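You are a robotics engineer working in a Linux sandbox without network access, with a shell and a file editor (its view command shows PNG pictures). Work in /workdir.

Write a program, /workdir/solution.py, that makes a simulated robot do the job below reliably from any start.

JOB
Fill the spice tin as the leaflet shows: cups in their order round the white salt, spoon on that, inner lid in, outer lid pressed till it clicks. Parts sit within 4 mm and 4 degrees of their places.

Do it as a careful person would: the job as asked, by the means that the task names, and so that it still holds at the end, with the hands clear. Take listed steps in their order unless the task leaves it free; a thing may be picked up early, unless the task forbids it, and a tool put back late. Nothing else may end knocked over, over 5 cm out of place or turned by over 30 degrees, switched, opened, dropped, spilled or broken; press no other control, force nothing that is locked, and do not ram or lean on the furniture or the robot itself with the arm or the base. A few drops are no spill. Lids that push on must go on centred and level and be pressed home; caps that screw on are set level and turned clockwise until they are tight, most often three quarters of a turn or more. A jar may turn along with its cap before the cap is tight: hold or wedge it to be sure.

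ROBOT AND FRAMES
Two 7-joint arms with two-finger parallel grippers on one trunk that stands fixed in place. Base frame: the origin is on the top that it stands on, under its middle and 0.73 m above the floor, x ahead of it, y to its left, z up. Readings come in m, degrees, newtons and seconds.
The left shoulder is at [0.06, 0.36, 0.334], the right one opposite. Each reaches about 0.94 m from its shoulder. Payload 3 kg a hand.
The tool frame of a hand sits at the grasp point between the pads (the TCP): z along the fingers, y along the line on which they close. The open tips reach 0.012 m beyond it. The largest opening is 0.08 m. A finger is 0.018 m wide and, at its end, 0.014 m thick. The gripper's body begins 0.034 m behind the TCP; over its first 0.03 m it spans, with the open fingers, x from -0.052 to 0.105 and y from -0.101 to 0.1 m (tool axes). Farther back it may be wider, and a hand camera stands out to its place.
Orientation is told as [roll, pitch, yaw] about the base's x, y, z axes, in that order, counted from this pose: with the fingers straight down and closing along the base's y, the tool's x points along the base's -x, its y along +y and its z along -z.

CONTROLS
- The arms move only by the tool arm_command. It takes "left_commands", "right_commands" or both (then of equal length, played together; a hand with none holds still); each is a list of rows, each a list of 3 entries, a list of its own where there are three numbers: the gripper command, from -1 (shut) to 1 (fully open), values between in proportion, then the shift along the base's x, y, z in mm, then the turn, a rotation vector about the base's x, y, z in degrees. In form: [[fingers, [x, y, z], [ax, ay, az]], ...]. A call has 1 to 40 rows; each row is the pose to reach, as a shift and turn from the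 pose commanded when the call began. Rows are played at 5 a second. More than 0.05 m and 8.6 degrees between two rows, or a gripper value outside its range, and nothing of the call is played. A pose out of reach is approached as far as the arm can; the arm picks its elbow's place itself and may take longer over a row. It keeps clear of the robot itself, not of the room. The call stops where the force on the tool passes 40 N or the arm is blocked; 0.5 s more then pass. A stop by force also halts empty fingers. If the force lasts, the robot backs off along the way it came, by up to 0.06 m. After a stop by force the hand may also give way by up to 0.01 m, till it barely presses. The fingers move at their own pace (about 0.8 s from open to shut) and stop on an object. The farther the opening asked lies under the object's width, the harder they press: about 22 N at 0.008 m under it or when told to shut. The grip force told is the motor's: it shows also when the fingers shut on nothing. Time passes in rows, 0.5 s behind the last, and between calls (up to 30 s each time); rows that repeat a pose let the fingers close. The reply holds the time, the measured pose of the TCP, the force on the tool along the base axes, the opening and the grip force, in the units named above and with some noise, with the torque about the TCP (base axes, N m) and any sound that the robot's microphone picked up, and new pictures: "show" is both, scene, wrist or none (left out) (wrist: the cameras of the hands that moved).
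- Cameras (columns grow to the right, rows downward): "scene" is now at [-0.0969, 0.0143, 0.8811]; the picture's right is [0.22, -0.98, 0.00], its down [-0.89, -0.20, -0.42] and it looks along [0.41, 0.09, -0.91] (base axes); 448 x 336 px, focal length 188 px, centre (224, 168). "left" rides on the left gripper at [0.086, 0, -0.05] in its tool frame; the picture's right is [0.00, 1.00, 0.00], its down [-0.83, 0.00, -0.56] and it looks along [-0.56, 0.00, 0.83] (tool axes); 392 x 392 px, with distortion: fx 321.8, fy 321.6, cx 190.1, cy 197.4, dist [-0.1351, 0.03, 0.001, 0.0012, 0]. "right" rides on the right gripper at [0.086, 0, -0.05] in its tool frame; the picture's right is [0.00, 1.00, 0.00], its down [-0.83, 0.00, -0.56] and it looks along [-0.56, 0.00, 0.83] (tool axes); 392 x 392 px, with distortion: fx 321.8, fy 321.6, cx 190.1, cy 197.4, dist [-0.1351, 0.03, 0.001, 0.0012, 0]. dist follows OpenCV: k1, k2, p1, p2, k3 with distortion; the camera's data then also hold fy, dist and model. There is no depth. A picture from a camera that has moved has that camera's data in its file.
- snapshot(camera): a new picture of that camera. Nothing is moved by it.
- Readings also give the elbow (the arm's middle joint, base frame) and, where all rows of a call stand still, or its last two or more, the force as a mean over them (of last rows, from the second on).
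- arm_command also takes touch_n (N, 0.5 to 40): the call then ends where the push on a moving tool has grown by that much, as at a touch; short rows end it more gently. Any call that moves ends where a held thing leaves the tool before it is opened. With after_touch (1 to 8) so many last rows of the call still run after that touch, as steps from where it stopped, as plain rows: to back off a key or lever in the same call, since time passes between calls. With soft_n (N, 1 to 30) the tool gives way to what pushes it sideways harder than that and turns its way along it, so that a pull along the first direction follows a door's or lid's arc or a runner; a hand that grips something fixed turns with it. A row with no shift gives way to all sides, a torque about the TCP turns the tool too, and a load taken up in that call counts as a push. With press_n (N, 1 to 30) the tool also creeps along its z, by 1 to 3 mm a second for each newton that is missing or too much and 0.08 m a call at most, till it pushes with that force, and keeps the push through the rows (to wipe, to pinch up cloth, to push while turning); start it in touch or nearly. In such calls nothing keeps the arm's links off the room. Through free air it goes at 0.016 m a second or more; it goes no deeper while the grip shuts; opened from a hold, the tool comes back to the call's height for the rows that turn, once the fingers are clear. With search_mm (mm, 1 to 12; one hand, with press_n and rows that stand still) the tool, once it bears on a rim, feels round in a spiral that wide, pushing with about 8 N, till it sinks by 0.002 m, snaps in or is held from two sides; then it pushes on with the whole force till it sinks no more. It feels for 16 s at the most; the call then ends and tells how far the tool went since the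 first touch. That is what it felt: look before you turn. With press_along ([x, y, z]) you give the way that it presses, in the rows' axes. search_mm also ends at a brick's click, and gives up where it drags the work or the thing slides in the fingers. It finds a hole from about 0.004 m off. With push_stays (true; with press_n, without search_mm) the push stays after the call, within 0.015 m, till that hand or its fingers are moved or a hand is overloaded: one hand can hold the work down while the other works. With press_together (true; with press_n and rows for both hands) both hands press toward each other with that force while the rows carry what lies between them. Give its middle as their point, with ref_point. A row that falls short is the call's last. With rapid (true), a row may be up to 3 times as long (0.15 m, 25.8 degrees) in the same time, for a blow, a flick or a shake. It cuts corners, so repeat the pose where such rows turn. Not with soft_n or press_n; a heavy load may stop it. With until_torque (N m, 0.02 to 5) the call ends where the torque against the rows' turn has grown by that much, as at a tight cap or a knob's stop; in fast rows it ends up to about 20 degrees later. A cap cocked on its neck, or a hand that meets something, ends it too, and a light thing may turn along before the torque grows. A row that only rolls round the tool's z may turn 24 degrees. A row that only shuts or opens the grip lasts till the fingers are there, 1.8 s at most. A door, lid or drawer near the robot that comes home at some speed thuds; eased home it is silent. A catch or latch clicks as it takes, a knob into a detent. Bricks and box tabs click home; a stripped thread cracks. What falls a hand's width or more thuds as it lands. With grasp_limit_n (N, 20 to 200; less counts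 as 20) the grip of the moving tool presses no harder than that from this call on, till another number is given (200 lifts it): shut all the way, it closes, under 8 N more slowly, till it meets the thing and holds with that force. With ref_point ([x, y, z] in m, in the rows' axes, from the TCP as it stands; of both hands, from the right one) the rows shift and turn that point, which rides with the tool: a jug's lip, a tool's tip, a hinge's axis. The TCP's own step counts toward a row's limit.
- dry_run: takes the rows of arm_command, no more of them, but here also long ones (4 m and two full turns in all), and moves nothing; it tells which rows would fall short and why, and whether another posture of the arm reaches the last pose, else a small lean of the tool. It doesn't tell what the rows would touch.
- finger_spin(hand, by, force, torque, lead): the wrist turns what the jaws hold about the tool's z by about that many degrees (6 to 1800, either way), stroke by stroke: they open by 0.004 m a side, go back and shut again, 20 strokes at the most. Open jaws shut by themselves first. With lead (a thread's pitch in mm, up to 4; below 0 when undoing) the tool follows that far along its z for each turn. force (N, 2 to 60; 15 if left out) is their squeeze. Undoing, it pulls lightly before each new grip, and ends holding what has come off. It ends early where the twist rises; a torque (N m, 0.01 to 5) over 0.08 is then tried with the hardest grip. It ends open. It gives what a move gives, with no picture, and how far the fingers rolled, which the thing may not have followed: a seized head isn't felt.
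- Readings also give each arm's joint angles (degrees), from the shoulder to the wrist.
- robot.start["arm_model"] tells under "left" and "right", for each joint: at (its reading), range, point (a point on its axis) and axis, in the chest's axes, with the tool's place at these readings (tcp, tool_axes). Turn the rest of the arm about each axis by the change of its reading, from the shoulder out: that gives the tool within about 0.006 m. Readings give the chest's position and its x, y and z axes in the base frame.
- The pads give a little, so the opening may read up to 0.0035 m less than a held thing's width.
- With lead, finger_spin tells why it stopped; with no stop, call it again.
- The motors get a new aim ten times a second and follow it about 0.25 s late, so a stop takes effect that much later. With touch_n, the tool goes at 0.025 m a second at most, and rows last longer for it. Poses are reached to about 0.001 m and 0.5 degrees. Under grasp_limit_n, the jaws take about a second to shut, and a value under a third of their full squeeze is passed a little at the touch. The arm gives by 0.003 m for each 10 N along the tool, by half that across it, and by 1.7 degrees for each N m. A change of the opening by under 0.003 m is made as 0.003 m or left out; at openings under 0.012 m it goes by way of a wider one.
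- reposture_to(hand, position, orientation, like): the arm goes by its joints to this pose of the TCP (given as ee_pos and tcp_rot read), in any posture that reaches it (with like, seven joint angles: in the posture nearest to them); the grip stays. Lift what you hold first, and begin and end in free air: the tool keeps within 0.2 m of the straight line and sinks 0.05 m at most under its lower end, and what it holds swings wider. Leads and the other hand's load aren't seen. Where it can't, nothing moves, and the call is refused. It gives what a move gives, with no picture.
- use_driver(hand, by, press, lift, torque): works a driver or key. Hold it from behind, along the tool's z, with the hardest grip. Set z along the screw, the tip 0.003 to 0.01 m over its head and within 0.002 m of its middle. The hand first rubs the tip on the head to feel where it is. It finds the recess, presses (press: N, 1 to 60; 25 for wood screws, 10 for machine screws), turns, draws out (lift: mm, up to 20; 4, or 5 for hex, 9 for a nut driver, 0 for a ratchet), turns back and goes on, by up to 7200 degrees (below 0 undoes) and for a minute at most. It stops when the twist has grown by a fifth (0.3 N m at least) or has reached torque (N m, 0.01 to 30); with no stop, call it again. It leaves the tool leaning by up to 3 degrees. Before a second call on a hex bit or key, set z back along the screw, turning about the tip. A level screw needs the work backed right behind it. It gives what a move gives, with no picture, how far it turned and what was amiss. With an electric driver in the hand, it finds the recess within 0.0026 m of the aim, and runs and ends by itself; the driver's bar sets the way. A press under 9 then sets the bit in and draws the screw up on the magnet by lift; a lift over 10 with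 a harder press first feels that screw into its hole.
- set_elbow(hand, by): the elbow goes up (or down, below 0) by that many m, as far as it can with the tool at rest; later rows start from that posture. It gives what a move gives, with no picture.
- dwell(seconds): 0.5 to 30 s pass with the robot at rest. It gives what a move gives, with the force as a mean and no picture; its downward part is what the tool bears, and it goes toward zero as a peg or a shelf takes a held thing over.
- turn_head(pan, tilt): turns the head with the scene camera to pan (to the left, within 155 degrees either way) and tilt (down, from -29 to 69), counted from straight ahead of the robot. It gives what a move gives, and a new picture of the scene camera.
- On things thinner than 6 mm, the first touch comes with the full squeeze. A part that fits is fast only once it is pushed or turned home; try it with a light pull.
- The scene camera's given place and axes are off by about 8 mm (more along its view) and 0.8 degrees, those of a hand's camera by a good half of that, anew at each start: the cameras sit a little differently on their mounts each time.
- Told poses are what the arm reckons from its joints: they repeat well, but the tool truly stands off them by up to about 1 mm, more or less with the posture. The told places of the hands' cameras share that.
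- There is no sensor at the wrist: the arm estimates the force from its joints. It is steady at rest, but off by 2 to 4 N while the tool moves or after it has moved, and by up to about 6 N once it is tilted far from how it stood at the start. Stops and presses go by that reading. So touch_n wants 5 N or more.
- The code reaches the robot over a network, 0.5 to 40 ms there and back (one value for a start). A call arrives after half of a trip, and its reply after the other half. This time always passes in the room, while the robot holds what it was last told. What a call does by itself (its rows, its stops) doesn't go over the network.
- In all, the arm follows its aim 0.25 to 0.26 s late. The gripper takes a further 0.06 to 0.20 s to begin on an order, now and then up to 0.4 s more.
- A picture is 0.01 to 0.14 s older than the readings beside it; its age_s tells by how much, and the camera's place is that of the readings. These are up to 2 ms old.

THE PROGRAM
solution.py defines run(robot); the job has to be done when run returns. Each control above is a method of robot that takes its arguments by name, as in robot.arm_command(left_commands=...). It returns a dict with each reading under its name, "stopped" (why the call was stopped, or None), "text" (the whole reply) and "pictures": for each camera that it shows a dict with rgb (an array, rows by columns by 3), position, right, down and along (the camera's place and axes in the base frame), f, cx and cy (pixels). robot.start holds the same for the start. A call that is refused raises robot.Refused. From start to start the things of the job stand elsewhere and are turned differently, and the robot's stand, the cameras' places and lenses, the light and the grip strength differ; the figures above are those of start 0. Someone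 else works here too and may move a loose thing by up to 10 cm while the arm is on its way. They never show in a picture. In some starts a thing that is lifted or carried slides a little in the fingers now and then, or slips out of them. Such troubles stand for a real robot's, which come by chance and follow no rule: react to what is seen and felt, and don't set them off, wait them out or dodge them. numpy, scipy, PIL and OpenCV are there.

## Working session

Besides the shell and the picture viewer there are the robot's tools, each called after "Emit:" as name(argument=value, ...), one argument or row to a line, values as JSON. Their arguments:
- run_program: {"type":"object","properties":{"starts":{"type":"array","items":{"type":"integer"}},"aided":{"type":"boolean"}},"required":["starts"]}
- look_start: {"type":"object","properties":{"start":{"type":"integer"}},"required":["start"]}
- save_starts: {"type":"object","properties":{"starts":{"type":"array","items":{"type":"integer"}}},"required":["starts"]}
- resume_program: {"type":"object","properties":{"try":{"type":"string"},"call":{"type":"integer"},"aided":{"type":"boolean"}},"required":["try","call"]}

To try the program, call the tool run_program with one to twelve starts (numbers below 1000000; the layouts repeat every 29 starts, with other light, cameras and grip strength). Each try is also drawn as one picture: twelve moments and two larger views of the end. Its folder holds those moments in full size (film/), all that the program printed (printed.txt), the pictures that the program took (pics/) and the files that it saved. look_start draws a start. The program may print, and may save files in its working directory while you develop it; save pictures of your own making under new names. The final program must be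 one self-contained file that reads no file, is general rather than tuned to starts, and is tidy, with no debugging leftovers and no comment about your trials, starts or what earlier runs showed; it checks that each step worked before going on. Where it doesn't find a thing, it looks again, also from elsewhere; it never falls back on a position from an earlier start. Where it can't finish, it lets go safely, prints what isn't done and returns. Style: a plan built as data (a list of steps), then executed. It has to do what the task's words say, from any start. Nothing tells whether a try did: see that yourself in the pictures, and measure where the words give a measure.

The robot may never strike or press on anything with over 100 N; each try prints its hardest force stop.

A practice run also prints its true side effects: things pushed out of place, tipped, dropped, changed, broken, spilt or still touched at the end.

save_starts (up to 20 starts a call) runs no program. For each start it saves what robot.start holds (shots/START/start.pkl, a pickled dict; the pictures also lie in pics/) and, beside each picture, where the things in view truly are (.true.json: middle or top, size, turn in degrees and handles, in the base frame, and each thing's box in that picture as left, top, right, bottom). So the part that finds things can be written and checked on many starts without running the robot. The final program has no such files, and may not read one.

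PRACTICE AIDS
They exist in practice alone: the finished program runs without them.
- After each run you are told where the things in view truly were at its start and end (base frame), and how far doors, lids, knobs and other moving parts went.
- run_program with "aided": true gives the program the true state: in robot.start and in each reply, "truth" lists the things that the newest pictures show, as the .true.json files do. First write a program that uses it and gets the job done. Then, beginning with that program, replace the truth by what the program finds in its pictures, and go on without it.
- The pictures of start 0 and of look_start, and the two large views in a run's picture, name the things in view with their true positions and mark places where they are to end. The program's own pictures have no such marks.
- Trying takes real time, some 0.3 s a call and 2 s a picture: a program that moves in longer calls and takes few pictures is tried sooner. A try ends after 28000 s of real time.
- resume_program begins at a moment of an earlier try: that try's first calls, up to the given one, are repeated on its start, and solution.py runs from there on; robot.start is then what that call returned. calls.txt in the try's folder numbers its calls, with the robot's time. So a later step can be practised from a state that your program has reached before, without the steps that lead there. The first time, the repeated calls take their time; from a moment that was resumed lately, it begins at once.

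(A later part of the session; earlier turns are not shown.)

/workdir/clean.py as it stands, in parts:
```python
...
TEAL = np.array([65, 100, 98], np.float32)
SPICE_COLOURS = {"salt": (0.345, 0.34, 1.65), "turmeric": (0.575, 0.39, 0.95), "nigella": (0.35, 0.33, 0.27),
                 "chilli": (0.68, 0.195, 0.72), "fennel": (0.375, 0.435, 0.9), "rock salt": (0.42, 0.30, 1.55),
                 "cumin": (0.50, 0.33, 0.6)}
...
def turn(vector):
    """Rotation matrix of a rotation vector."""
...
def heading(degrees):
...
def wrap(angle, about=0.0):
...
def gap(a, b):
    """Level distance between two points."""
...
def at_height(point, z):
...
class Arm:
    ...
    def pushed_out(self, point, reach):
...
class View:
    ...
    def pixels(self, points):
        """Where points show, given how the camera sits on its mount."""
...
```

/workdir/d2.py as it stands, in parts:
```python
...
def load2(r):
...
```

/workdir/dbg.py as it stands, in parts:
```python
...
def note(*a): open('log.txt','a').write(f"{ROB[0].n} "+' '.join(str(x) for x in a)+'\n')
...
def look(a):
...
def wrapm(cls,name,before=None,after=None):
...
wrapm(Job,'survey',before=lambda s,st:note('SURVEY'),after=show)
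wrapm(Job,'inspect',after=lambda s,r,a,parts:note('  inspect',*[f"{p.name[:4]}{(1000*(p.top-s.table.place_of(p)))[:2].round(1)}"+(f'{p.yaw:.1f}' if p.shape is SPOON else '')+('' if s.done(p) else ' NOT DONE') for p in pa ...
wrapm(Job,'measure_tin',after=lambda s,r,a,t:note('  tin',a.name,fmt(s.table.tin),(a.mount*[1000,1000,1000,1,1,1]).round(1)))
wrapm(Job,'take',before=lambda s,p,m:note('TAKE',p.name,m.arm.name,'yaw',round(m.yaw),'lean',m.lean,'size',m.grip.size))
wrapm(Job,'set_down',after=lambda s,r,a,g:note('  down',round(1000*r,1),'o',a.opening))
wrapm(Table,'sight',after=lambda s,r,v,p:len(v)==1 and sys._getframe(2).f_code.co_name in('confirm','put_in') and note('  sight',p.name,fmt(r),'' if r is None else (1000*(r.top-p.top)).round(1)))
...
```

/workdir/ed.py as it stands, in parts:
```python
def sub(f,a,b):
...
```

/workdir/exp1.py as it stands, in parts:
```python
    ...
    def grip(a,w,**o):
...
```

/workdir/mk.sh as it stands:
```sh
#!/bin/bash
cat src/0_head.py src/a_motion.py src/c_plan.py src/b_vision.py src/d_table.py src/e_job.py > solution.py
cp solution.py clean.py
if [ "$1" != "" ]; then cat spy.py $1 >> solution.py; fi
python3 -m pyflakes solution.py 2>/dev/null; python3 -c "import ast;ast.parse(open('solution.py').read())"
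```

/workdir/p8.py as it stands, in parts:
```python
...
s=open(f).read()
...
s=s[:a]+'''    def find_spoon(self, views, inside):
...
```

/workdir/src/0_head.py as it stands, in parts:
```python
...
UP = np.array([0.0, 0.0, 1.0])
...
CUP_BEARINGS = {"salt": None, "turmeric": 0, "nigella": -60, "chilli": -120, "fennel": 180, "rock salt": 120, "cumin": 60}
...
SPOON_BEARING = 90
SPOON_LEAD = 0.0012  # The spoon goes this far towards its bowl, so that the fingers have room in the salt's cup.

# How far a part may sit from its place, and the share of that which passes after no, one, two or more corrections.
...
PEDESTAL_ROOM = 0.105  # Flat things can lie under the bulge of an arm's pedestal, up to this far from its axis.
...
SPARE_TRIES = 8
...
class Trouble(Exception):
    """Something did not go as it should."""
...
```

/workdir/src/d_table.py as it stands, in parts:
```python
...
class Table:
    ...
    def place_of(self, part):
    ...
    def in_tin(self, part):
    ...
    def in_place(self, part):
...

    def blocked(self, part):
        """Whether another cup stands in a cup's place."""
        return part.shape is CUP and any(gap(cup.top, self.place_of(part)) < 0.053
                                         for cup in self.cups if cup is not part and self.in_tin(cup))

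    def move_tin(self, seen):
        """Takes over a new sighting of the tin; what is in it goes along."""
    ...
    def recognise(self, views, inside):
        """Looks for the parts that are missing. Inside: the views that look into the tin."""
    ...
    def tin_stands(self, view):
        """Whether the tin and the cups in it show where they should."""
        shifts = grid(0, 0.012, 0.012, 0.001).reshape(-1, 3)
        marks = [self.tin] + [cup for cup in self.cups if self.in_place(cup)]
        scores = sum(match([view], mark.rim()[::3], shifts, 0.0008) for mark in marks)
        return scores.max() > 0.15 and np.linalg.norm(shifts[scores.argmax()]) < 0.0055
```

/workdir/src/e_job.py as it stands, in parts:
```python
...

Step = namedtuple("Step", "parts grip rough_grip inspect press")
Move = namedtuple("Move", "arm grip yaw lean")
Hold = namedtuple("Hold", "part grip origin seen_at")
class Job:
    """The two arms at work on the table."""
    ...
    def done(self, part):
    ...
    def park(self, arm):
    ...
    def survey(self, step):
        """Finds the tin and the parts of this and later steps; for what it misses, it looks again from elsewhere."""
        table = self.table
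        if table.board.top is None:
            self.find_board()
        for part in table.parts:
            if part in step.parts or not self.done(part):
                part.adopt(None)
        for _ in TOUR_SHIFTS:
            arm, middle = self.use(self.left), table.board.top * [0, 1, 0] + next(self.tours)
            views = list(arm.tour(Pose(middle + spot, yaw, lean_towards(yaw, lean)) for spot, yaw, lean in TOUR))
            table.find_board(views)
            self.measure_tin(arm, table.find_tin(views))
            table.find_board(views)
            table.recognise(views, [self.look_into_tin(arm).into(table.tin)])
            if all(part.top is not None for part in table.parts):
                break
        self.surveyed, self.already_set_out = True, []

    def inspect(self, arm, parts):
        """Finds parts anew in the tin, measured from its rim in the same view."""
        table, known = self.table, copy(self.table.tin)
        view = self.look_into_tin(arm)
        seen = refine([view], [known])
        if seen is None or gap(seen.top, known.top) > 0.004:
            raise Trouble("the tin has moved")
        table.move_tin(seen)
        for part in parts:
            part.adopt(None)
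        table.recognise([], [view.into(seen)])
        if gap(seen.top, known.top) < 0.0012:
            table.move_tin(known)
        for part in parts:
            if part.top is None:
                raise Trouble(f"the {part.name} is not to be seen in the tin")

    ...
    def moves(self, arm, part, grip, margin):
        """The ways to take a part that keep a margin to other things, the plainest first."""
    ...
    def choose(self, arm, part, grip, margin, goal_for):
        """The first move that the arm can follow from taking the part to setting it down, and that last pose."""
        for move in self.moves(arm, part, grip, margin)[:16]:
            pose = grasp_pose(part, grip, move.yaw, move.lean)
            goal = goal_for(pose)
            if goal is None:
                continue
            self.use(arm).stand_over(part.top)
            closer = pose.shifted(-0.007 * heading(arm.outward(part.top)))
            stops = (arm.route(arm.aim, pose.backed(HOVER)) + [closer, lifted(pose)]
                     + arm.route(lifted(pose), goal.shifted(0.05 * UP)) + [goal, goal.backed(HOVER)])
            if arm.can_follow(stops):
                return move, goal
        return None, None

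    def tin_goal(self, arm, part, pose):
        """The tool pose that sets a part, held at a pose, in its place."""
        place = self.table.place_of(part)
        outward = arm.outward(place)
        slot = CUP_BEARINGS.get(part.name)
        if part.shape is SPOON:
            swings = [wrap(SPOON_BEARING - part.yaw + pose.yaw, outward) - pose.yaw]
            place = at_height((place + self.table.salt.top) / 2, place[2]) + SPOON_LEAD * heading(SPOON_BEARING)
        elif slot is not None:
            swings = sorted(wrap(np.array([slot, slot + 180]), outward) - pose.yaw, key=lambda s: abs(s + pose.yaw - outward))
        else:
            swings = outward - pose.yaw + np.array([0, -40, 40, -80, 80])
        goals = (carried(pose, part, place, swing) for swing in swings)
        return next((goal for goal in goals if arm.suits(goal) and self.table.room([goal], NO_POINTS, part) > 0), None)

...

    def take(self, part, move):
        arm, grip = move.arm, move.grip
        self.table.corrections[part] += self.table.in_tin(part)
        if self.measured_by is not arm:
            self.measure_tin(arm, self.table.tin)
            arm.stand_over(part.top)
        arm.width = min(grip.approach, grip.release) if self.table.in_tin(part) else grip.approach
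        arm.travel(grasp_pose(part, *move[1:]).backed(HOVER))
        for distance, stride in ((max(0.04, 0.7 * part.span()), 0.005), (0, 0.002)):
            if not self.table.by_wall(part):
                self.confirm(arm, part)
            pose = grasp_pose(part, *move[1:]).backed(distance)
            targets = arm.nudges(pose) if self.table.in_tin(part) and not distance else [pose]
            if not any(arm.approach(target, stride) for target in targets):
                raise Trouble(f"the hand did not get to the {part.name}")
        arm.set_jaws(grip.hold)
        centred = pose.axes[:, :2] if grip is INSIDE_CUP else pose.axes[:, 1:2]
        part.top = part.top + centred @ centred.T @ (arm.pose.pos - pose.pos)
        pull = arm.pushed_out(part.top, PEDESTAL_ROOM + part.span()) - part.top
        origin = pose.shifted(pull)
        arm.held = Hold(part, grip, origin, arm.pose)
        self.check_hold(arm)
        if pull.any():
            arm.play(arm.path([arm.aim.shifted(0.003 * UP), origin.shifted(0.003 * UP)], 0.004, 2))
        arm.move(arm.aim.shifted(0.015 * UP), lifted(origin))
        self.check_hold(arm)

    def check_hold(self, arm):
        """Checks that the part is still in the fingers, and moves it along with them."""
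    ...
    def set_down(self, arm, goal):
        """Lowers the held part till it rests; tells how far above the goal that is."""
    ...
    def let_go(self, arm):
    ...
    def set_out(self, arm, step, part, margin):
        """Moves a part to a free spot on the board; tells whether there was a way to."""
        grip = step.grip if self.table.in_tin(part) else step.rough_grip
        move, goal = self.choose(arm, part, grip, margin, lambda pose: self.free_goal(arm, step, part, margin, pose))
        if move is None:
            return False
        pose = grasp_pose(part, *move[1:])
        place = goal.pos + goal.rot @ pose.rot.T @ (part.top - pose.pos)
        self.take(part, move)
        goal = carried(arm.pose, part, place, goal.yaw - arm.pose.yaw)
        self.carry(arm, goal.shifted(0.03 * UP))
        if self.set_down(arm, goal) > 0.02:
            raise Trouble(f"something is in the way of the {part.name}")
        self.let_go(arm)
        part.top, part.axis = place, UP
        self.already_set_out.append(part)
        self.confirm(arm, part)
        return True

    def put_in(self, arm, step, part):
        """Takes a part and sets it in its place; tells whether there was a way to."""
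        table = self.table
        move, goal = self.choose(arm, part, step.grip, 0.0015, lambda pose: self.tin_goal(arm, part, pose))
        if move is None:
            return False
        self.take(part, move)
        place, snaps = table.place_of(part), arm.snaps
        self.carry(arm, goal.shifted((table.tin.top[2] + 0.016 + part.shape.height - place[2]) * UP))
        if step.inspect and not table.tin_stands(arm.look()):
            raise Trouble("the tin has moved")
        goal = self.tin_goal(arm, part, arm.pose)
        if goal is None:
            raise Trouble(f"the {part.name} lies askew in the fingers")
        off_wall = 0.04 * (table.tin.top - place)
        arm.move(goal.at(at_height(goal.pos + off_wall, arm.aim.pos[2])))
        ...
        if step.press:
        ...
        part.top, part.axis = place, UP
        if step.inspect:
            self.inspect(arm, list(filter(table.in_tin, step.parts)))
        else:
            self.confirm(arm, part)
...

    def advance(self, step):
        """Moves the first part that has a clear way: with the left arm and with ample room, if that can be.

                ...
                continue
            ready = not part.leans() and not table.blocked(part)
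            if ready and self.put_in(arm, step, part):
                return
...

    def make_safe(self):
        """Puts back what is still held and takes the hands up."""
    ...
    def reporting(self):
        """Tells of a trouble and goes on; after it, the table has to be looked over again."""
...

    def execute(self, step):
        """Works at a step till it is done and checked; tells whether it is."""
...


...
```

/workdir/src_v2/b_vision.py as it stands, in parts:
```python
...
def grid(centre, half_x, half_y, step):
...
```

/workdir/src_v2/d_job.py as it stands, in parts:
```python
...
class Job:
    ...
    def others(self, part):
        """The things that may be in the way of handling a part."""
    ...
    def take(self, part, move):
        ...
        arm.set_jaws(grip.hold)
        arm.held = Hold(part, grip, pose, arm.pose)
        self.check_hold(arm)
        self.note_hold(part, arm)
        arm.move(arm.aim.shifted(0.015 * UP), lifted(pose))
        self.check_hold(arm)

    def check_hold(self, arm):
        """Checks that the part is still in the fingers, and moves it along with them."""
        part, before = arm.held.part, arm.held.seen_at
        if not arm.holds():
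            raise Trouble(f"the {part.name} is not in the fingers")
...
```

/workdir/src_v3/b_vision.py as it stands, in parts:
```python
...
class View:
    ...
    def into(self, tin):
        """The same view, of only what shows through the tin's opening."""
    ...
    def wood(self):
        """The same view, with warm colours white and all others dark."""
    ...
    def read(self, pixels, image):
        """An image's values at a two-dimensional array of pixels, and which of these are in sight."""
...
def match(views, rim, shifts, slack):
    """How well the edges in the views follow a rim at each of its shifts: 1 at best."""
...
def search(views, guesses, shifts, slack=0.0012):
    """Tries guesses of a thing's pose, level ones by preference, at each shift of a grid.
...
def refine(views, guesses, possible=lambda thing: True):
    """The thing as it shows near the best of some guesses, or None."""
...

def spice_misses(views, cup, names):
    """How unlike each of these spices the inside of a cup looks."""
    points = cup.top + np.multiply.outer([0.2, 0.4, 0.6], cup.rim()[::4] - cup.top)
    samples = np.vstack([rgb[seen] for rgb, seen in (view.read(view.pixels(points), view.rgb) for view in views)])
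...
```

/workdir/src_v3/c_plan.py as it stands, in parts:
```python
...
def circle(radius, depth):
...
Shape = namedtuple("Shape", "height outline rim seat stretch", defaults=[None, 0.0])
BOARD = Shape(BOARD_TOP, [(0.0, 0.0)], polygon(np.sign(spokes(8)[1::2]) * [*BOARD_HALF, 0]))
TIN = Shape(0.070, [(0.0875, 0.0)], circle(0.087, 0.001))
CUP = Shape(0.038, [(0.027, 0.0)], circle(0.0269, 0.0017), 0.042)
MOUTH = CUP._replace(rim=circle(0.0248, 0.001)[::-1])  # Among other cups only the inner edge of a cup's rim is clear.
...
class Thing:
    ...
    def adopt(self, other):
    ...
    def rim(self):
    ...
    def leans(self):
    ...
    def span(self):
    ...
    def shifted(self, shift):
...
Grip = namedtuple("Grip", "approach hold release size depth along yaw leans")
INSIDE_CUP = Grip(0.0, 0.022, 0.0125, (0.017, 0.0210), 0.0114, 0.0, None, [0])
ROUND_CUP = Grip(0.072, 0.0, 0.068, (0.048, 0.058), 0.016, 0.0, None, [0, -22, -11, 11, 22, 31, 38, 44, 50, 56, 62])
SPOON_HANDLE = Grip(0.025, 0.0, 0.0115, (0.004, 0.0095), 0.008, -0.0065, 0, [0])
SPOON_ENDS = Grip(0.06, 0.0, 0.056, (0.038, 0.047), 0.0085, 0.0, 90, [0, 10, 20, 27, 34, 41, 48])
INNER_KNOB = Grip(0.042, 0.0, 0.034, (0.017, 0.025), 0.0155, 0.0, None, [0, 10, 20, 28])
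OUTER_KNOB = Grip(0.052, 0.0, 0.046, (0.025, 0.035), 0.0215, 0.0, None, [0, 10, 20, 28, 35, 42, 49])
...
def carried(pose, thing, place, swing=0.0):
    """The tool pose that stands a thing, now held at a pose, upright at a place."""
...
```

```bash
cd /workdir && cp -r src src_v4 && cat ed.py && python3 - <<'E'
from ed import sub
sub('src/0_head.py','''SPOON_LEAD = 0.0012  # The spoon goes this far towards its bowl, so that the fingers have room in the salt's cup.
''','''SPOON_LEAD = 0.2  # The spoon overshoots by this share of its way from the fingers, so that both have room in the cup.
''')
sub('src/c_plan.py','''TIN = Shape(0.070, [(0.0875, 0.0)], circle(0.087, 0.001))
''','''TIN, TIN_FLOOR = Shape(0.070, [(0.0875, 0.0)], circle(0.087, 0.001)), circle(0.0835, 0.066)
''')
sub('src/c_plan.py','''ROUND_CUP = Grip(''','''OVER_SPOON = INSIDE_CUP._replace(depth=0.006)
ROUND_CUP = Grip(''')
sub('src/d_table.py','''        marks = [self.tin] + [cup for cup in self.cups if self.in_place(cup)]
        scores = sum(match([view], mark.rim()[::3], shifts, 0.0008) for mark in marks)
        return scores.max() > 0.15 and''','''        rims = [self.tin.rim(), self.tin.top + TIN_FLOOR] + [cup.rim() for cup in self.cups if self.in_place(cup)]
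        scores = sum(match([view], rim[::3], shifts, 0.0008) for rim in rims)
        return scores.max() > 0.42 and''')
sub('src/d_table.py','''    def blocked(self, part):''','''    def spoon_on_salt(self):
        return (self.in_tin(self.spoon) and self.in_tin(self.salt)
                and gap(self.spoon.top, self.salt.top) < 0.012 and self.spoon.top[2] < self.salt.top[2])

    def blocked(self, part):''')
sub('src/b_vision.py','''def spice_misses(''','''def slide_of(view, spoon):
    """How far the held spoon, which lies along y, seems to have slid lengthwise in the fingers."""
    view = view.wood()
    view.clear = np.ones_like(view.clear)
    for _, seen in search([view], [spoon], grid(0, 0.002, 0.009, 0.0005), 0.0005)[:1]:
        return (seen.top - spoon.top) * [0, 1, 0]
    return np.zeros(3)


def spice_misses(''')
f='src/e_job.py'
sub(f,'''Step = namedtuple("Step", "parts grip rough_grip inspect press")''','''# Rough grip: for setting a part out first. Inspected: the parts that a look into the tin checks after each move.
Step = namedtuple("Step", "name parts grip rough_grip inspected press")''')
sub(f,'''            if part in step.parts or not self.done(part):''','''            if part in step.parts + step.inspected or not self.done(part):''')
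sub(f,'''        """Finds parts anew in the tin, measured from its rim in the same view."""
        table, known = self.table, copy(self.table.tin)
''','''        """Finds anew those of the parts that are in the tin, measured from its rim in the same view."""
        table, known, parts = self.table, copy(self.table.tin), list(filter(self.table.in_tin, parts))
''')
sub(f,'''        for move in self.moves(arm, part, grip, margin)[:16]:
''','''        for slack, move in product((0.014, 0.006), self.moves(arm, part, grip, margin)[:16]):
''')
sub(f,'''pose.shifted(-0.007 * heading(''','''pose.shifted(-slack * heading(''')
sub(f,'''            place = at_height((place + self.table.salt.top) / 2, place[2]) + SPOON_LEAD * heading(SPOON_BEARING)
''','''            lead = SPOON_LEAD * gap(part.top, pose.pos) * heading(SPOON_BEARING)
            place = at_height((place + self.table.salt.top) / 2 + lead, place[2])
''')
sub(f,'''    def take(self, part, move):
''','''    def take(self, part, move):
        """Goes down to a part, looking twice on the way, and grips it."""
''')
sub(f,'''if grip is INSIDE_CUP else''','''if grip.hold > grip.approach else''')
sub(f,'''        pull = arm.pushed_out(part.top, PEDESTAL_ROOM + part.span()) - part.top
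        origin = pose.shifted(pull)
        arm.held = Hold(part, grip, origin, arm.pose)
        self.check_hold(arm)
''','''        arm.held = Hold(part, grip, pose, arm.pose)
        self.check_hold(arm)

    def lift(self, arm):
        """Lifts the held part; one that lies under the pedestal's bulge is drawn out first."""
        part = arm.held.part
        pull = arm.pushed_out(part.top, PEDESTAL_ROOM + part.span()) - part.top
        origin = arm.held.origin.shifted(pull)
        arm.held = arm.held._replace(origin=origin)
''')
sub(f,'''        self.take(part, move)
        goal = carried(''','''        self.take(part, move)
        self.lift(arm)
        goal = carried(''')
sub(f,'''        self.take(part, move)
        place, snaps''','''        self.take(part, move)
        self.lift(arm)
        place, snaps''')
sub(f,'''        if step.inspect and not table.tin_stands(arm.look()):
            raise Trouble("the tin has moved")
''','''        if step.inspected:
            view = arm.look()
            if not table.tin_stands(view):
                raise Trouble("the tin has moved")
            if part is table.spoon:
                part.top = part.top + slide_of(view, part) / 2  # Only half, as a slide up or down looks the same.
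''')
sub(f,'''        if step.inspect:
            self.inspect(arm, list(filter(table.in_tin, step.parts)))
''','''        if step.inspected:
            self.inspect(arm, step.inspected)
''')
sub(f,'''    def advance(self, step):''','''    def trim(self, arm, step):
        """Brings the salt and the spoon on it into place by turning and shifting the cup; tells whether that can be."""
        table, salt, spoon = self.table, self.table.salt, self.table.spoon
        swing = np.clip(wrap(SPOON_BEARING - spoon.yaw), -90, 90)
        offset = turn(swing * UP) @ at_height(spoon.top - salt.top, 0)
        if np.linalg.norm(offset) > 0.005 and abs(swing) < 2 and table.in_place(salt) and table.corrections[spoon] % 2:
            return False
        place = table.place_of(salt) - min(0.4, 0.0027 / np.linalg.norm(offset)) * offset
        move, _ = self.choose(arm, salt, OVER_SPOON, 0.0015, lambda pose: carried(pose, salt, place, swing))
        if move is None:
            return False
        table.corrections[spoon] += 1
        self.take(salt, move)
        arm.move(arm.aim.shifted(0.004 * UP))
        self.set_down(arm, carried(arm.pose, salt, place, swing))
        self.let_go(arm)
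        self.inspect(arm, step.inspected)
        return True

    def advance(self, step):''')
sub(f,'''            ready = not part.leans() and not table.blocked(part)
''','''            if part in (table.salt, table.spoon) and table.spoon_on_salt() and self.trim(arm, step):
                return
            ready = not part.leans() and not table.blocked(part)
''')
a=open(f).read();i=a.index('    def execute(self, step):')
a=a[:i]+'''    def pending(self, plan):
        return next((step for step in plan if not all(map(self.done, step.parts))), None)

    def execute(self, plan):
        """Works at the first step that is not done and checked, till there is none or it has used up its tries."""
        step, tries = plan[0], Counter()
        while step and tries[step.name] < 2 * len(step.parts) + SPARE_TRIES:
            tries[step.name] += 1
            with self.reporting():
                if not self.surveyed:
                    self.survey(step)
                if step is self.pending(plan):
                    self.advance(step)
                step = self.pending(plan)
                continue
            with self.reporting():
                self.make_safe()


def build_plan(table):
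    """The steps in their order. Within a step, a part that has no clear way waits for the others."""
    contents = table.cups + [table.spoon]
    return [Step("cups", table.cups, INSIDE_CUP, ROUND_CUP, inspected=contents, press=False),
            Step("spoon", [table.spoon], SPOON_HANDLE, SPOON_ENDS, inspected=contents, press=False),
            Step("inner lid", [table.inner_lid], INNER_KNOB, INNER_KNOB, inspected=[], press=False),
            Step("outer lid", [table.outer_lid], OUTER_KNOB, OUTER_KNOB, inspected=[], press=True)]


def run(robot):
    job = Job(robot)
    job.execute(build_plan(job.table))
    for arm in job.arms:
        with job.reporting():
            job.park(arm)
    undone = [part.name for part in job.table.parts if not job.done(part)]
    print("Not done: " + ", ".join(undone) if undone else "The tin is filled and closed.")
'''
open(f,'w').write(a)
E
./mk.sh dbg.py
cat > h4.py <<'E'
from d2 import *
import glob
for r in sorted(glob.glob('runs/039_start*')+glob.glob('runs/044_start*')):
    D=load2(r);L=open(r+'/log.txt').read().split('\n')
    for i,l in enumerate(L):
        if 'inspect spoo' in l:
            n=int(l.split()[0]);d=D[n];v=view(d);tb=table(d)
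            seen=refine([v],[tb.tin]);tb.move_tin(seen);old={c.name:c.top for c in tb.cups}
            m=spice_misses([v.into(seen)],tb.salt,list(CUP_BEARINGS))
            for p in tb.cups+[tb.spoon]: p.adopt(None)
            tb.recognise([],[v.into(seen)])
            c=[k for k in D if k<n and D[k]['tag'].startswith('put_in')];dd=D[max(c)]
            print(r[-2:],f"slide {1000*slide_of(view(dd),table(dd).spoon)[1]:.1f}",m[:1].round(3),m[1:].min().round(3),*[p.name[:4]+(' None' if p.top is None else str((1000*(p.top-tb.place_of(p)))[:2].round(1))) for p in [tb.spoon]+tb.cups])
E
python3 h4.py
```

```text
def sub(f,a,b):
    s=open(f).read();assert a in s,a;open(f,'w').write(s.replace(a,b))
55 slide -2.0 [0.07] 0.024 spoo[-1.5  1.5] salt[-2.  -1.2] turm[-0.4 -0.1] nige[-0.6  0.3] chil[ 1.1 -0.8] fenn[ 0.5 -1. ] rock[-0.5 -0.4] cumi[-1.6 -0. ]
57 slide -2.5 [0.05] 0.04 spoo[-0.   1.2] salt[-0.3  0.5] turm[0.4 0.2] nige[-0.1  0.4] chil[ 0.3 -0. ] fenn[0.1 0.7] rock[-0.1  1.2] cumi[0.1 0.5]
58 slide 0.5 [0.04] 0.047 spoo[-1.3  2.9] salt[-1.5 -0.2] turm[-0.5 -0.1] nige[-0.3  0.2] chil[-1.  -0.6] fenn[1.5 0.6] rock[-0.5 -0.1] cumi[-2.  -0.5]
59 slide -0.5 [0.04] 0.056 spoo[-1.8  2.8] salt[-1.4 -0.7] turm[-0.6  0.1] nige[-0.5  0.4] chil[-1.6 -0.1] fenn[0.9 1. ] rock[-0.8 -0.2] cumi[-1.7  0.1]
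60 slide -1.0 [0.05] 0.045 spoo[0.1 1.1] salt[0.2 0.1] turm[0.7 0.6] nige[-1.1  0.2] chil[-0.6  1. ] fenn[0.4 1.2] rock[1.4 0.7] cumi[-0.3 -1.1]
61 slide 0.5 [0.02] 0.065 spoo[-2.9  1.1] salt[-2.5 -1.9] turm[-0.8 -0.2] nige[-1.5 -1.9] chil[-0.9 -1. ] fenn[-0.4  0.2] rock[-0.1 -0.7] cumi[-1.5 -2. ]
61 slide 1.0 [0.03] 0.055 spoo[0.4 1.1] salt[ 0.  -1.9] turm[-1.1 -0.3] nige[-1.6 -1.8] chil[-0.9 -1. ] fenn[-0.4  0.1] rock[-0.2 -0.7] cumi[-1.6 -1.9]
61 slide 0.0 [0.03] 0.055 spoo[-1.2  1. ] salt[-1.1 -1.7] turm[-1.  -0.7] nige[-1.6 -1.9] chil[-0.9 -1. ] fenn[-0.5  0.2] rock[-0.2 -0.6] cumi[-1.6 -1.9]
62 slide 0.5 [0.05] 0.037 spoo[0.2 1.7] salt[-0.4 -1.1] turm[-0.3  0.1] nige[0.  0.7] chil[-0.7  0.3] fenn[-0.   0.5] rock[ 0.1 -0.2] cumi[-0.3 -0.3]
63 slide -0.5 [0.03] 0.052 spoo[-3.5  2. ] salt[-3.7 -1.2] turm[-0.   0.8] nige[-2.7  0.4] chil[-1.7  0. ] fenn[-0.8  1.1] rock[-1.6  0.6] cumi[-2.2  1.1]
63 slide -1.5 [0.03] 0.055 spoo[-1.9  2.7] salt[-2.4 -0.6] turm[-0.1  0.5] nige[-2.7  0.4] chil[-1.6  0. ] fenn[-0.8  1.1] rock[-1.4  0.5] cumi[-2.1  1. ]
63 slide 4.5 [0.05] 0.044 spoo[1.1 4.3] salt[-0.2  0.4] turm[-0.3  0.6] nige[-2.9  0.4] chil[-2.1  0.3] fenn[-0.7  1.6] rock[-0.9  0.8] cumi[-1.8  0.6]
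63 slide 0.5 [0.05] 0.034 spoo[0.2 1.3] salt[-0.8  1.4] turm[-0.2  0.2] nige[-3.1  0.4] chil[-1.9  0.3] fenn[-0.7  1.5] rock[-1.   0.7] cumi[-1.9  0.7]
64 slide -2.0 [0.07] 0.023 spoo[-1.3 -0.4] salt[-0.7 -0.9] turm[ 0.5 -0.2] nige[-0.2  0.3] chil[0.8 0.8] fenn[ 0.5 -0.9] rock[0.2 0.2] cumi[ 0.2 -0. ]
70 slide -1.5 [0.05] 0.042 spoo[-1.4  2.4] salt[-1.6 -0.9] turm[ 0.3 -0.2] nige[-0.   0.1] chil[-1.1  0.2] fenn[1.1 1.7] rock[1.  0.5] cumi[0.8 0. ]
70 slide -1.0 [0.05] 0.043 spoo[0.4 1.9] salt[-0.5 -1.7] turm[ 0.3 -0.3] nige[0.  0.1] chil[-1.2  0.2] fenn[1.  1.7] rock[0.7 0.5] cumi[ 0.8 -0. ]
63 slide -0.5 [0.05] 0.037 spoo[0.3 0.1] salt[-0.4  0.3] turm[ 0.1 -0.5] nige[-0.2  0.2] chil[-1.2 -0.1] fenn[0.8 0.4] rock[-0.4 -0.3] cumi[-0.9  0.2]
65 slide 1.5 [0.05] 0.045 spoo[0.2 0.7] salt[-0.2 -0.6] turm[0.8 0. ] nige[1.  0.2] chil[ 0.5 -0.1] fenn[0.7 0.4] rock[ 1.9 -1. ] cumi[-0.5 -1. ]
67 slide -1.0 [0.06] 0.031 spoo[1.9 1.7] salt[ 1.6 -1.2] turm[0.2 1.1] nige[-0.9  0.8] chil[-0.5 -0.3] fenn[ 0.6 -0. ] rock[-0.6 -0.3] cumi[ 0.1 -0.1]
68 slide 1.5 [0.06] 0.034 spoo[0.6 4.5] salt[0.1 0.6] turm[-0.3  1.4] nige[-0.1  1.1] chil[0.2 0.8] fenn[1.  1.3] rock[0.1 0.6] cumi[-0.4  0.6]
68 slide -0.5 [0.07] 0.03 spoo[-0.9  1.9] salt[-0.6  1.1] turm[-0.1  1.4] nige[-0.1  1.2] chil[0.3 0.8] fenn[1.1 1.3] rock[0.2 0.6] cumi[-0.4  0.8]
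69 slide 1.0 [0.04] 0.052 spoo[1.1 1. ] salt[ 0.5 -0.5] turm[-0.   0.3] nige[-0.3  0.9] chil[-0.5  0.4] fenn[1.  1.1] rock[ 0.4 -0.7] cumi[-1.5 -1.4]
71 slide -0.5 [0.06] 0.032 spoo[-1.   1.2] salt[-0.8  0.1] turm[-0.2  0.9] nige[-0.5 -0.4] chil[0.7 0.3] fenn[-0.  -0.4] rock[-0.3  0.3] cumi[ 0.8 -0.1]
72 slide 0.0 [0.07] 0.027 spoo[-1.3 -0.1] salt[-0.8 -0.7] turm[ 0.3 -0.8] nige[0.4 0.8] chil[-1.2 -0.6] fenn[0.5 0.3] rock[0.3 0.4] cumi[-0.2 -0.2]
73 slide -1.0 [0.05] 0.041 spoo[-0.7  1.6] salt[-1.1 -0.3] turm[ 0.5 -0.1] nige[-0.3 -0.6] chil[-0.6 -0.4] fenn[0.6 0.2] rock[-0.3 -0.8] cumi[-0.3 -0.7]
74 slide 4.5 [0.02] 0.065 spoo[-0.9  5.1] salt[-0.5  1.7] turm[-0.7 -0. ] nige[-0.7  1.3] chil[-2.   1.7] fenn[1.7 0.9] rock[-0.  -0.2] cumi[0.1 0.4]
74 slide 3.5 [0.07] 0.027 spoo[-0.7 -0.2] salt[ 1.2 -0. ] turm[-0.7 -0.1] nige[-0.1  0.7] chil[-2.3  1.6] fenn[1.8 0.9] rock[-0.6  0.8] cumi[0.5 0.3]
75 slide -1.0 [0.04] 0.048 spoo[0.2 1.2] salt[-0.7  0.3] turm[ 0.4 -0.1] nige[-0.8 -0.7] chil[-0.4  0.5] fenn[0.1 0.7] rock[0.1 0.2] cumi[ 0.7 -0.1]
76 slide -1.5 [0.04] 0.048 spoo[0.1 0.7] salt[-0.6 -0.9] turm[-0.1  0.6] nige[-0.7  1. ] chil[-0.2  0.5] fenn[0.4 0.2] rock[0.1 0.4] cumi[ 0.1 -0.1]
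77 slide 6.5 [0.04] 0.044 spoo[1.3 6.3] salt[-0.2  2.9] turm[-0.7  0.8] nige[-0.3  1. ] chil[-0.8  0.3] fenn[1.2 1.5] rock[0.6 1.7] cumi[0.4 0.2]
77 slide 0.0 [0.06] 0.034 spoo[0.3 0.6] salt[-0.1  1.6] turm[-0.8  0.7] nige[-0.3  1.1] chil[-0.8  0.3] fenn[1.3 1.5] rock[0.6 1.7] cumi[0.5 0.3]
```

```bash
cd /workdir && cat > h5.py <<'E'
from d2 import *
import glob
def sm(views,cup,names,radii):
    points = cup.top + np.multiply.outer(radii, cup.rim()[::4] - cup.top)
    samples = np.vstack([rgb[seen] for rgb, seen in (view.read(view.pixels(points), view.rgb) for view in views)])
    rgb = np.median(samples, axis=0) if len(samples) else TEAL
    tint, brightness = (rgb[:2] + 3) / (rgb.sum() + 9), max(rgb.sum() / TEAL.sum(), 0.25)
    colours = np.array([SPICE_COLOURS[name] for name in names])
    return np.hypot(np.linalg.norm(tint - colours[:, :2], axis=1), 0.05 * np.log(brightness / colours[:, 2]))
N=list(CUP_BEARINGS);R=[[.2,.4,.6],[.3,.5,.7],[.5,.6,.7],[.55,.7]]
res={}
for r in sorted(glob.glob('runs/039_start*')+glob.glob('runs/044_start*')):
    D=load2(r);L=open(r+'/log.txt').read().split('\n')
    for i,l in enumerate(L):
        if 'inspect spoo' in l:
            n=int(l.split()[0]);d=D[n];v=view(d);tb=table(d)
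            for j,c in enumerate(tb.cups):
                for k,rad in enumerate(R):
                    m=sm([v],c,N,rad);res.setdefault(('in',c.name,k),[]).append((m[j],np.delete(m,j).min()-m[j]))
    ks=sorted(D);V=[view(D[k]) for k in ks if D[k]['tag']=='tour/survey'][:6]
    d=next(D[k] for k in ks if D[k]['tag'].startswith('confirm'));tb=table(d)
    for v in V: v.arm.mount=d['mount']
    for j,c in enumerate(tb.cups):
        if c.top is None: continue
        for k,rad in enumerate(R):
            m=sm(V,c,N,rad);res.setdefault(('out',c.name,k),[]).append((m[j],np.delete(m,j).min()-m[j]))
for w in('in','out'):
    for n in N: print(w,n.ljust(10),*[f"| mean {np.mean(res[w,n,k],0)[0]:.3f} max {np.max(res[w,n,k],0)[0]:.3f} gap {np.min(res[w,n,k],0)[1]:.3f}" for k in range(len(R))])
E
python3 h5.py
```

```text
in salt       | mean 0.047 max 0.076 gap -0.050 | mean 0.023 max 0.054 gap -0.022 | mean 0.015 max 0.041 gap 0.010 | mean 0.017 max 0.053 gap -0.021
in turmeric   | mean 0.014 max 0.035 gap 0.054 | mean 0.016 max 0.035 gap 0.054 | mean 0.019 max 0.036 gap 0.053 | mean 0.019 max 0.037 gap 0.053
in nigella    | mean 0.009 max 0.022 gap 0.071 | mean 0.009 max 0.027 gap 0.073 | mean 0.009 max 0.030 gap 0.071 | mean 0.009 max 0.028 gap 0.073
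in chilli     | mean 0.022 max 0.042 gap 0.145 | mean 0.023 max 0.050 gap 0.129 | mean 0.024 max 0.050 gap 0.128 | mean 0.023 max 0.047 gap 0.134
in fennel     | mean 0.011 max 0.016 gap 0.077 | mean 0.010 max 0.015 gap 0.076 | mean 0.011 max 0.016 gap 0.074 | mean 0.011 max 0.018 gap 0.072
in rock salt  | mean 0.007 max 0.015 gap 0.056 | mean 0.007 max 0.017 gap 0.058 | mean 0.007 max 0.018 gap 0.061 | mean 0.008 max 0.019 gap 0.060
in cumin      | mean 0.016 max 0.026 gap 0.052 | mean 0.016 max 0.029 gap 0.060 | mean 0.019 max 0.033 gap 0.057 | mean 0.020 max 0.044 gap 0.054
out salt       | mean 0.008 max 0.012 gap 0.067 | mean 0.008 max 0.013 gap 0.063 | mean 0.009 max 0.016 gap 0.057 | mean 0.008 max 0.016 gap 0.057
out turmeric   | mean 0.017 max 0.032 gap 0.056 | mean 0.016 max 0.027 gap 0.061 | mean 0.015 max 0.022 gap 0.064 | mean 0.015 max 0.024 gap 0.064
out nigella    | mean 0.010 max 0.016 gap 0.060 | mean 0.009 max 0.019 gap 0.067 | mean 0.008 max 0.019 gap 0.072 | mean 0.008 max 0.020 gap 0.074
out chilli     | mean 0.015 max 0.032 gap 0.187 | mean 0.016 max 0.037 gap 0.192 | mean 0.018 max 0.044 gap 0.182 | mean 0.019 max 0.052 gap 0.183
out fennel     | mean 0.010 max 0.026 gap 0.090 | mean 0.010 max 0.029 gap 0.091 | mean 0.012 max 0.029 gap 0.088 | mean 0.012 max 0.031 gap 0.090
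out rock salt  | mean 0.011 max 0.019 gap 0.053 | mean 0.011 max 0.024 gap 0.054 | mean 0.011 max 0.025 gap 0.054 | mean 0.012 max 0.028 gap 0.052
out cumin      | mean 0.014 max 0.021 gap 0.057 | mean 0.014 max 0.023 gap 0.055 | mean 0.014 max 0.027 gap 0.056 | mean 0.015 max 0.028 gap 0.054
```

```bash
cd /workdir && python3 - <<'E'
from ed import sub
sub('src/b_vision.py','[0.2, 0.4, 0.6]','[0.5, 0.6, 0.7]')
sub('dbg.py',"wrapm(Job,'set_down'","wrapm(Job,'trim',before=lambda s,a,st:note('TRIM'))\n_sl=slide_of\ndef slide_of(v,p):\n    r=_sl(v,p);note('  slide',round(1000*r[1],1));return r\nwrapm(Job,'set_down'")
sub('dbg.py',"for p in parts]))","for p in parts if s.table.in_tin(p)]))")
E
./mk.sh dbg.py; sed -n 465,469p runs/044_start74/calls.txt | cut -c1-150
```

```text
465 790.5 s arm_command
466 790.5 s dry_run
467 793.8 s arm_command
468 793.8 s snapshot
469 796.4 s arm_command
```

Emit:
resume_program(
  try="runs/044_start74",
  call=467,
)

```text
start 74: the program ran to its end; ended at 1037 s after 148 calls; force stops 0; side effects: none; picture: runs/045_start74/film.png
truly, at the start (base frame, m): spice tin middle [0.333, -0.14, 0.047], turned -91.0 degrees; salt cup middle [0.221, 0.107, 0.031], turned -105.0 degrees; turmeric cup middle [0.139, -0.025, 0.028], turned 49.0 degrees; nigella cup middle [0.353, 0.208, 0.031], turned -104.0 degrees; chilli cup middle [0.448, 0.05, 0.031], turned 175.0 degrees; fennel cup middle [0.161, -0.156, 0.031], turned 29.0 degrees; rock salt cup middle [0.475, 0.266, 0.026], turned 155.0 degrees; cumin cup middle [0.494, 0.151, 0.031], turned 126.0 degrees; spice spoon middle [0.243, 0.187, 0.025], turned -91.0 degrees; inner lid middle [0.426, -0.333, 0.023], turned -91.0 degrees; glass-topped lid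 middle [0.217, -0.515, 0.029], turned 84.0 degrees; spice tin leaflet middle [0.646, -0.12, 0.133], turned -90.0 degrees
truly, at the end (base frame, m): spice tin middle [0.333, -0.14, 0.047], turned -91.0 degrees; salt cup middle [0.335, -0.14, 0.035], turned -115.0 degrees; turmeric cup middle [0.39, -0.14, 0.035], turned 96.0 degrees; nigella cup middle [0.362, -0.189, 0.035], turned -137.0 degrees; chilli cup middle [0.303, -0.189, 0.035], turned 96.0 degrees; fennel cup middle [0.278, -0.14, 0.035], turned 91.0 degrees; rock salt cup middle [0.304, -0.09, 0.035], turned 136.0 degrees; cumin cup middle [0.362, -0.09, 0.035], turned 32.0 degrees; spice spoon middle [0.333, -0.141, 0.041], turned -90.0 degrees; inner lid middle [0.334, -0.139, 0.065], turned -56.0 degrees; glass-topped lid middle [0.333, -0.14, 0.091], turned 135.0 degrees; red towel middle [0.271, 0.378, 0.025], its own corners [[0.364, 0.306, 0.001], [0.257, 0.398, 0.001], [0.221, 0.312, 0.001], [0.352, 0.422, 0.001]], 21% lying open
The tin is filled and closed.
```

```bash
cd /workdir && grep -v "^[0-9]*     [a-z]" runs/045_start74/log.txt | cut -c1-200; grep "    spoon\|    salt" runs/045_start74/log.txt
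```

```text
0 SURVEY
42   tin left [333.0, -138.7, 82.0] t0@0 [-0.8 -5.1 -0.4 -0.   0.5 -0.5]
45 TRIM
47 TAKE salt left yaw -61 lean 0 size (0.017, 0.021)
49   sight salt [334.0, -139.5, 54.0] t0@0 [-0.1 -0.3  0. ]
51   sight salt [333.2, -139.0, 54.0] t0@0 [-0.7  0.5  0. ]
57   down -3.8 o 0.0195
64   inspect salt[1.6 0. ] turm[-0.2  0.3] nige[0.6 0.7] chil[-2.1  1. ] fenn[1.5 0.4] rock[-0.9  0.8] cumi[0.4 0.9] spoo[-0.3 -0.6]90.5
68 TAKE inner lid right yaw 4 lean 0 size (0.017, 0.025)
87   tin right [333.9, -139.0, 82.0] t0@0 [-1.6 -3.8  6.5 -0.5  0.1 -0.3]
90   sight inner lid [427.0, -332.7, 33.0] t0@0 [ 0.3 -0.8  0. ]
92   sight inner lid [426.5, -332.7, 33.0] t0@0 [-0.5  0.1  0. ]
100   down 0.5 o 0.0209
105   sight inner lid [334.5, -138.4, 75.0] t0@0 [0.6 0.6 0. ]
107 TAKE outer lid right yaw -15 lean 20 size (0.025, 0.035)
109   sight outer lid [218.1, -517.0, 47.3] t7@-109 [0.1 0.8 0.5]
111   sight outer lid [218.2, -516.9, 47.3] t7@-109 [0.1 0.1 0. ]
118   down 0.4 o 0.0312
123   sight outer lid [398.8, -414.5, 49.0] t0@0 [-0.8  1.1  0. ]
125 TAKE outer lid right yaw -9 lean 0 size (0.025, 0.035)
127   sight outer lid [399.8, -414.8, 49.0] t0@0 [ 1.  -0.3  0. ]
129   sight outer lid [399.6, -414.6, 49.0] t0@0 [-0.2  0.2  0. ]
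137   down 0.9 o 0.0314
147   sight outer lid [333.5, -139.4, 110.0] t0@0 [-0.4 -0.4  0. ]
148 cpu 24
45     salt [334.1, -139.2, 54.0] t0@0
45     spoon [332.2, -139.3, 46.0] t0@0 yaw 79.1
```

Emit:
resume_program(
  try="runs/044_start77",
  call=299,
)

```text
start 77: the program ran to its end; ended at 857 s after 228 calls; force stops 0; side effects: none; picture: runs/046_start77/film.png
truly, at the start (base frame, m): spice tin middle [0.44, -0.009, 0.047], turned 91.0 degrees; salt cup middle [0.427, 0.317, 0.031], turned -91.0 degrees; turmeric cup middle [0.183, 0.11, 0.031], turned 69.0 degrees; nigella cup middle [0.323, 0.323, 0.031], turned 159.0 degrees; chilli cup middle [0.411, 0.146, 0.031], turned -164.0 degrees; fennel cup middle [0.192, 0.23, 0.031], turned -161.0 degrees; rock salt cup middle [0.214, -0.016, 0.031], turned 161.0 degrees; cumin cup middle [0.502, 0.338, 0.031], turned -95.0 degrees; inner lid middle [0.434, -0.196, 0.023], turned -91.0 degrees; glass-topped lid middle [0.256, -0.287, 0.031], turned -91.0 degrees; spice tin leaflet middle [0.646, -0.02, 0.133], turned -90.0 degrees; red towel middle [0.271, 0.478, 0.025], its own corners [[0.364, 0.406, 0.001], [0.257, 0.498, 0.001], [0.221, 0.412, 0.001], [0.351, 0.523, 0.001]], 21% lying open; teal styling board middle [0.344, -0.003, 0.006], turned -91.0 degrees
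truly, at the end (base frame, m): spice tin middle [0.441, -0.009, 0.047], turned 91.0 degrees; salt cup middle [0.442, -0.01, 0.035], turned -140.0 degrees; turmeric cup middle [0.497, -0.008, 0.035], turned 133.0 degrees; nigella cup middle [0.47, -0.057, 0.035], turned 107.0 degrees; chilli cup middle [0.412, -0.058, 0.035], turned 123.0 degrees; fennel cup middle [0.386, -0.007, 0.035], turned -119.0 degrees; rock salt cup middle [0.413, 0.042, 0.035], turned 169.0 degrees; cumin cup middle [0.47, 0.041, 0.035], turned 148.0 degrees; spice spoon middle [0.443, -0.007, 0.041], turned -89.0 degrees; inner lid middle [0.443, -0.009, 0.065], turned -78.0 degrees; glass-topped lid middle [0.441, -0.009, 0.091], turned -68.0 degrees; red towel middle [0.271, 0.478, 0.025], its own corners [[0.364, 0.406, 0.001], [0.257, 0.498, 0.001], [0.221, 0.412, 0.001], [0.351, 0.523, 0.001]], 21% lying open
Trouble: the inner lid does not go down into its place
The tin is filled and closed.
```

Emit:
resume_program(
  try="runs/044_start74",
  call=441,
)

```text
start 74: the program ran to its end; ended at 1116 s after 227 calls; force stops 0; side effects: none; picture: runs/047_start74/film.png
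truly, at the start (base frame, m): spice tin middle [0.333, -0.14, 0.047], turned -91.0 degrees; salt cup middle [0.221, 0.107, 0.031], turned -105.0 degrees; turmeric cup middle [0.139, -0.025, 0.028], turned 49.0 degrees; nigella cup middle [0.353, 0.208, 0.031], turned -104.0 degrees; chilli cup middle [0.448, 0.05, 0.031], turned 175.0 degrees; fennel cup middle [0.161, -0.156, 0.031], turned 29.0 degrees; rock salt cup middle [0.475, 0.266, 0.026], turned 155.0 degrees; cumin cup middle [0.494, 0.151, 0.031], turned 126.0 degrees; spice spoon middle [0.243, 0.187, 0.025], turned -91.0 degrees; inner lid middle [0.426, -0.333, 0.023], turned -91.0 degrees; glass-topped lid middle [0.217, -0.515, 0.029], turned 84.0 degrees; spice tin leaflet middle [0.646, -0.12, 0.133], turned -90.0 degrees
truly, at the end (base frame, m): spice tin middle [0.333, -0.14, 0.047], turned -91.0 degrees; salt cup middle [0.334, -0.141, 0.035], turned -111.0 degrees; turmeric cup middle [0.39, -0.14, 0.035], turned 96.0 degrees; nigella cup middle [0.362, -0.189, 0.035], turned -137.0 degrees; chilli cup middle [0.303, -0.188, 0.035], turned 96.0 degrees; fennel cup middle [0.278, -0.14, 0.035], turned 91.0 degrees; rock salt cup middle [0.304, -0.091, 0.035], turned 135.0 degrees; cumin cup middle [0.362, -0.09, 0.035], turned 31.0 degrees; spice spoon middle [0.333, -0.139, 0.041], turned -89.0 degrees; inner lid middle [0.334, -0.14, 0.065], turned -57.0 degrees; glass-topped lid middle [0.333, -0.14, 0.091], turned 119.0 degrees; red towel middle [0.271, 0.378, 0.025], its own corners [[0.364, 0.306, 0.001], [0.257, 0.398, 0.001], [0.221, 0.312, 0.001], [0.352, 0.422, 0.001]], 21% lying open
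Trouble: the right arm did not get through: the pose is out of reach
The tin is filled and closed.
```

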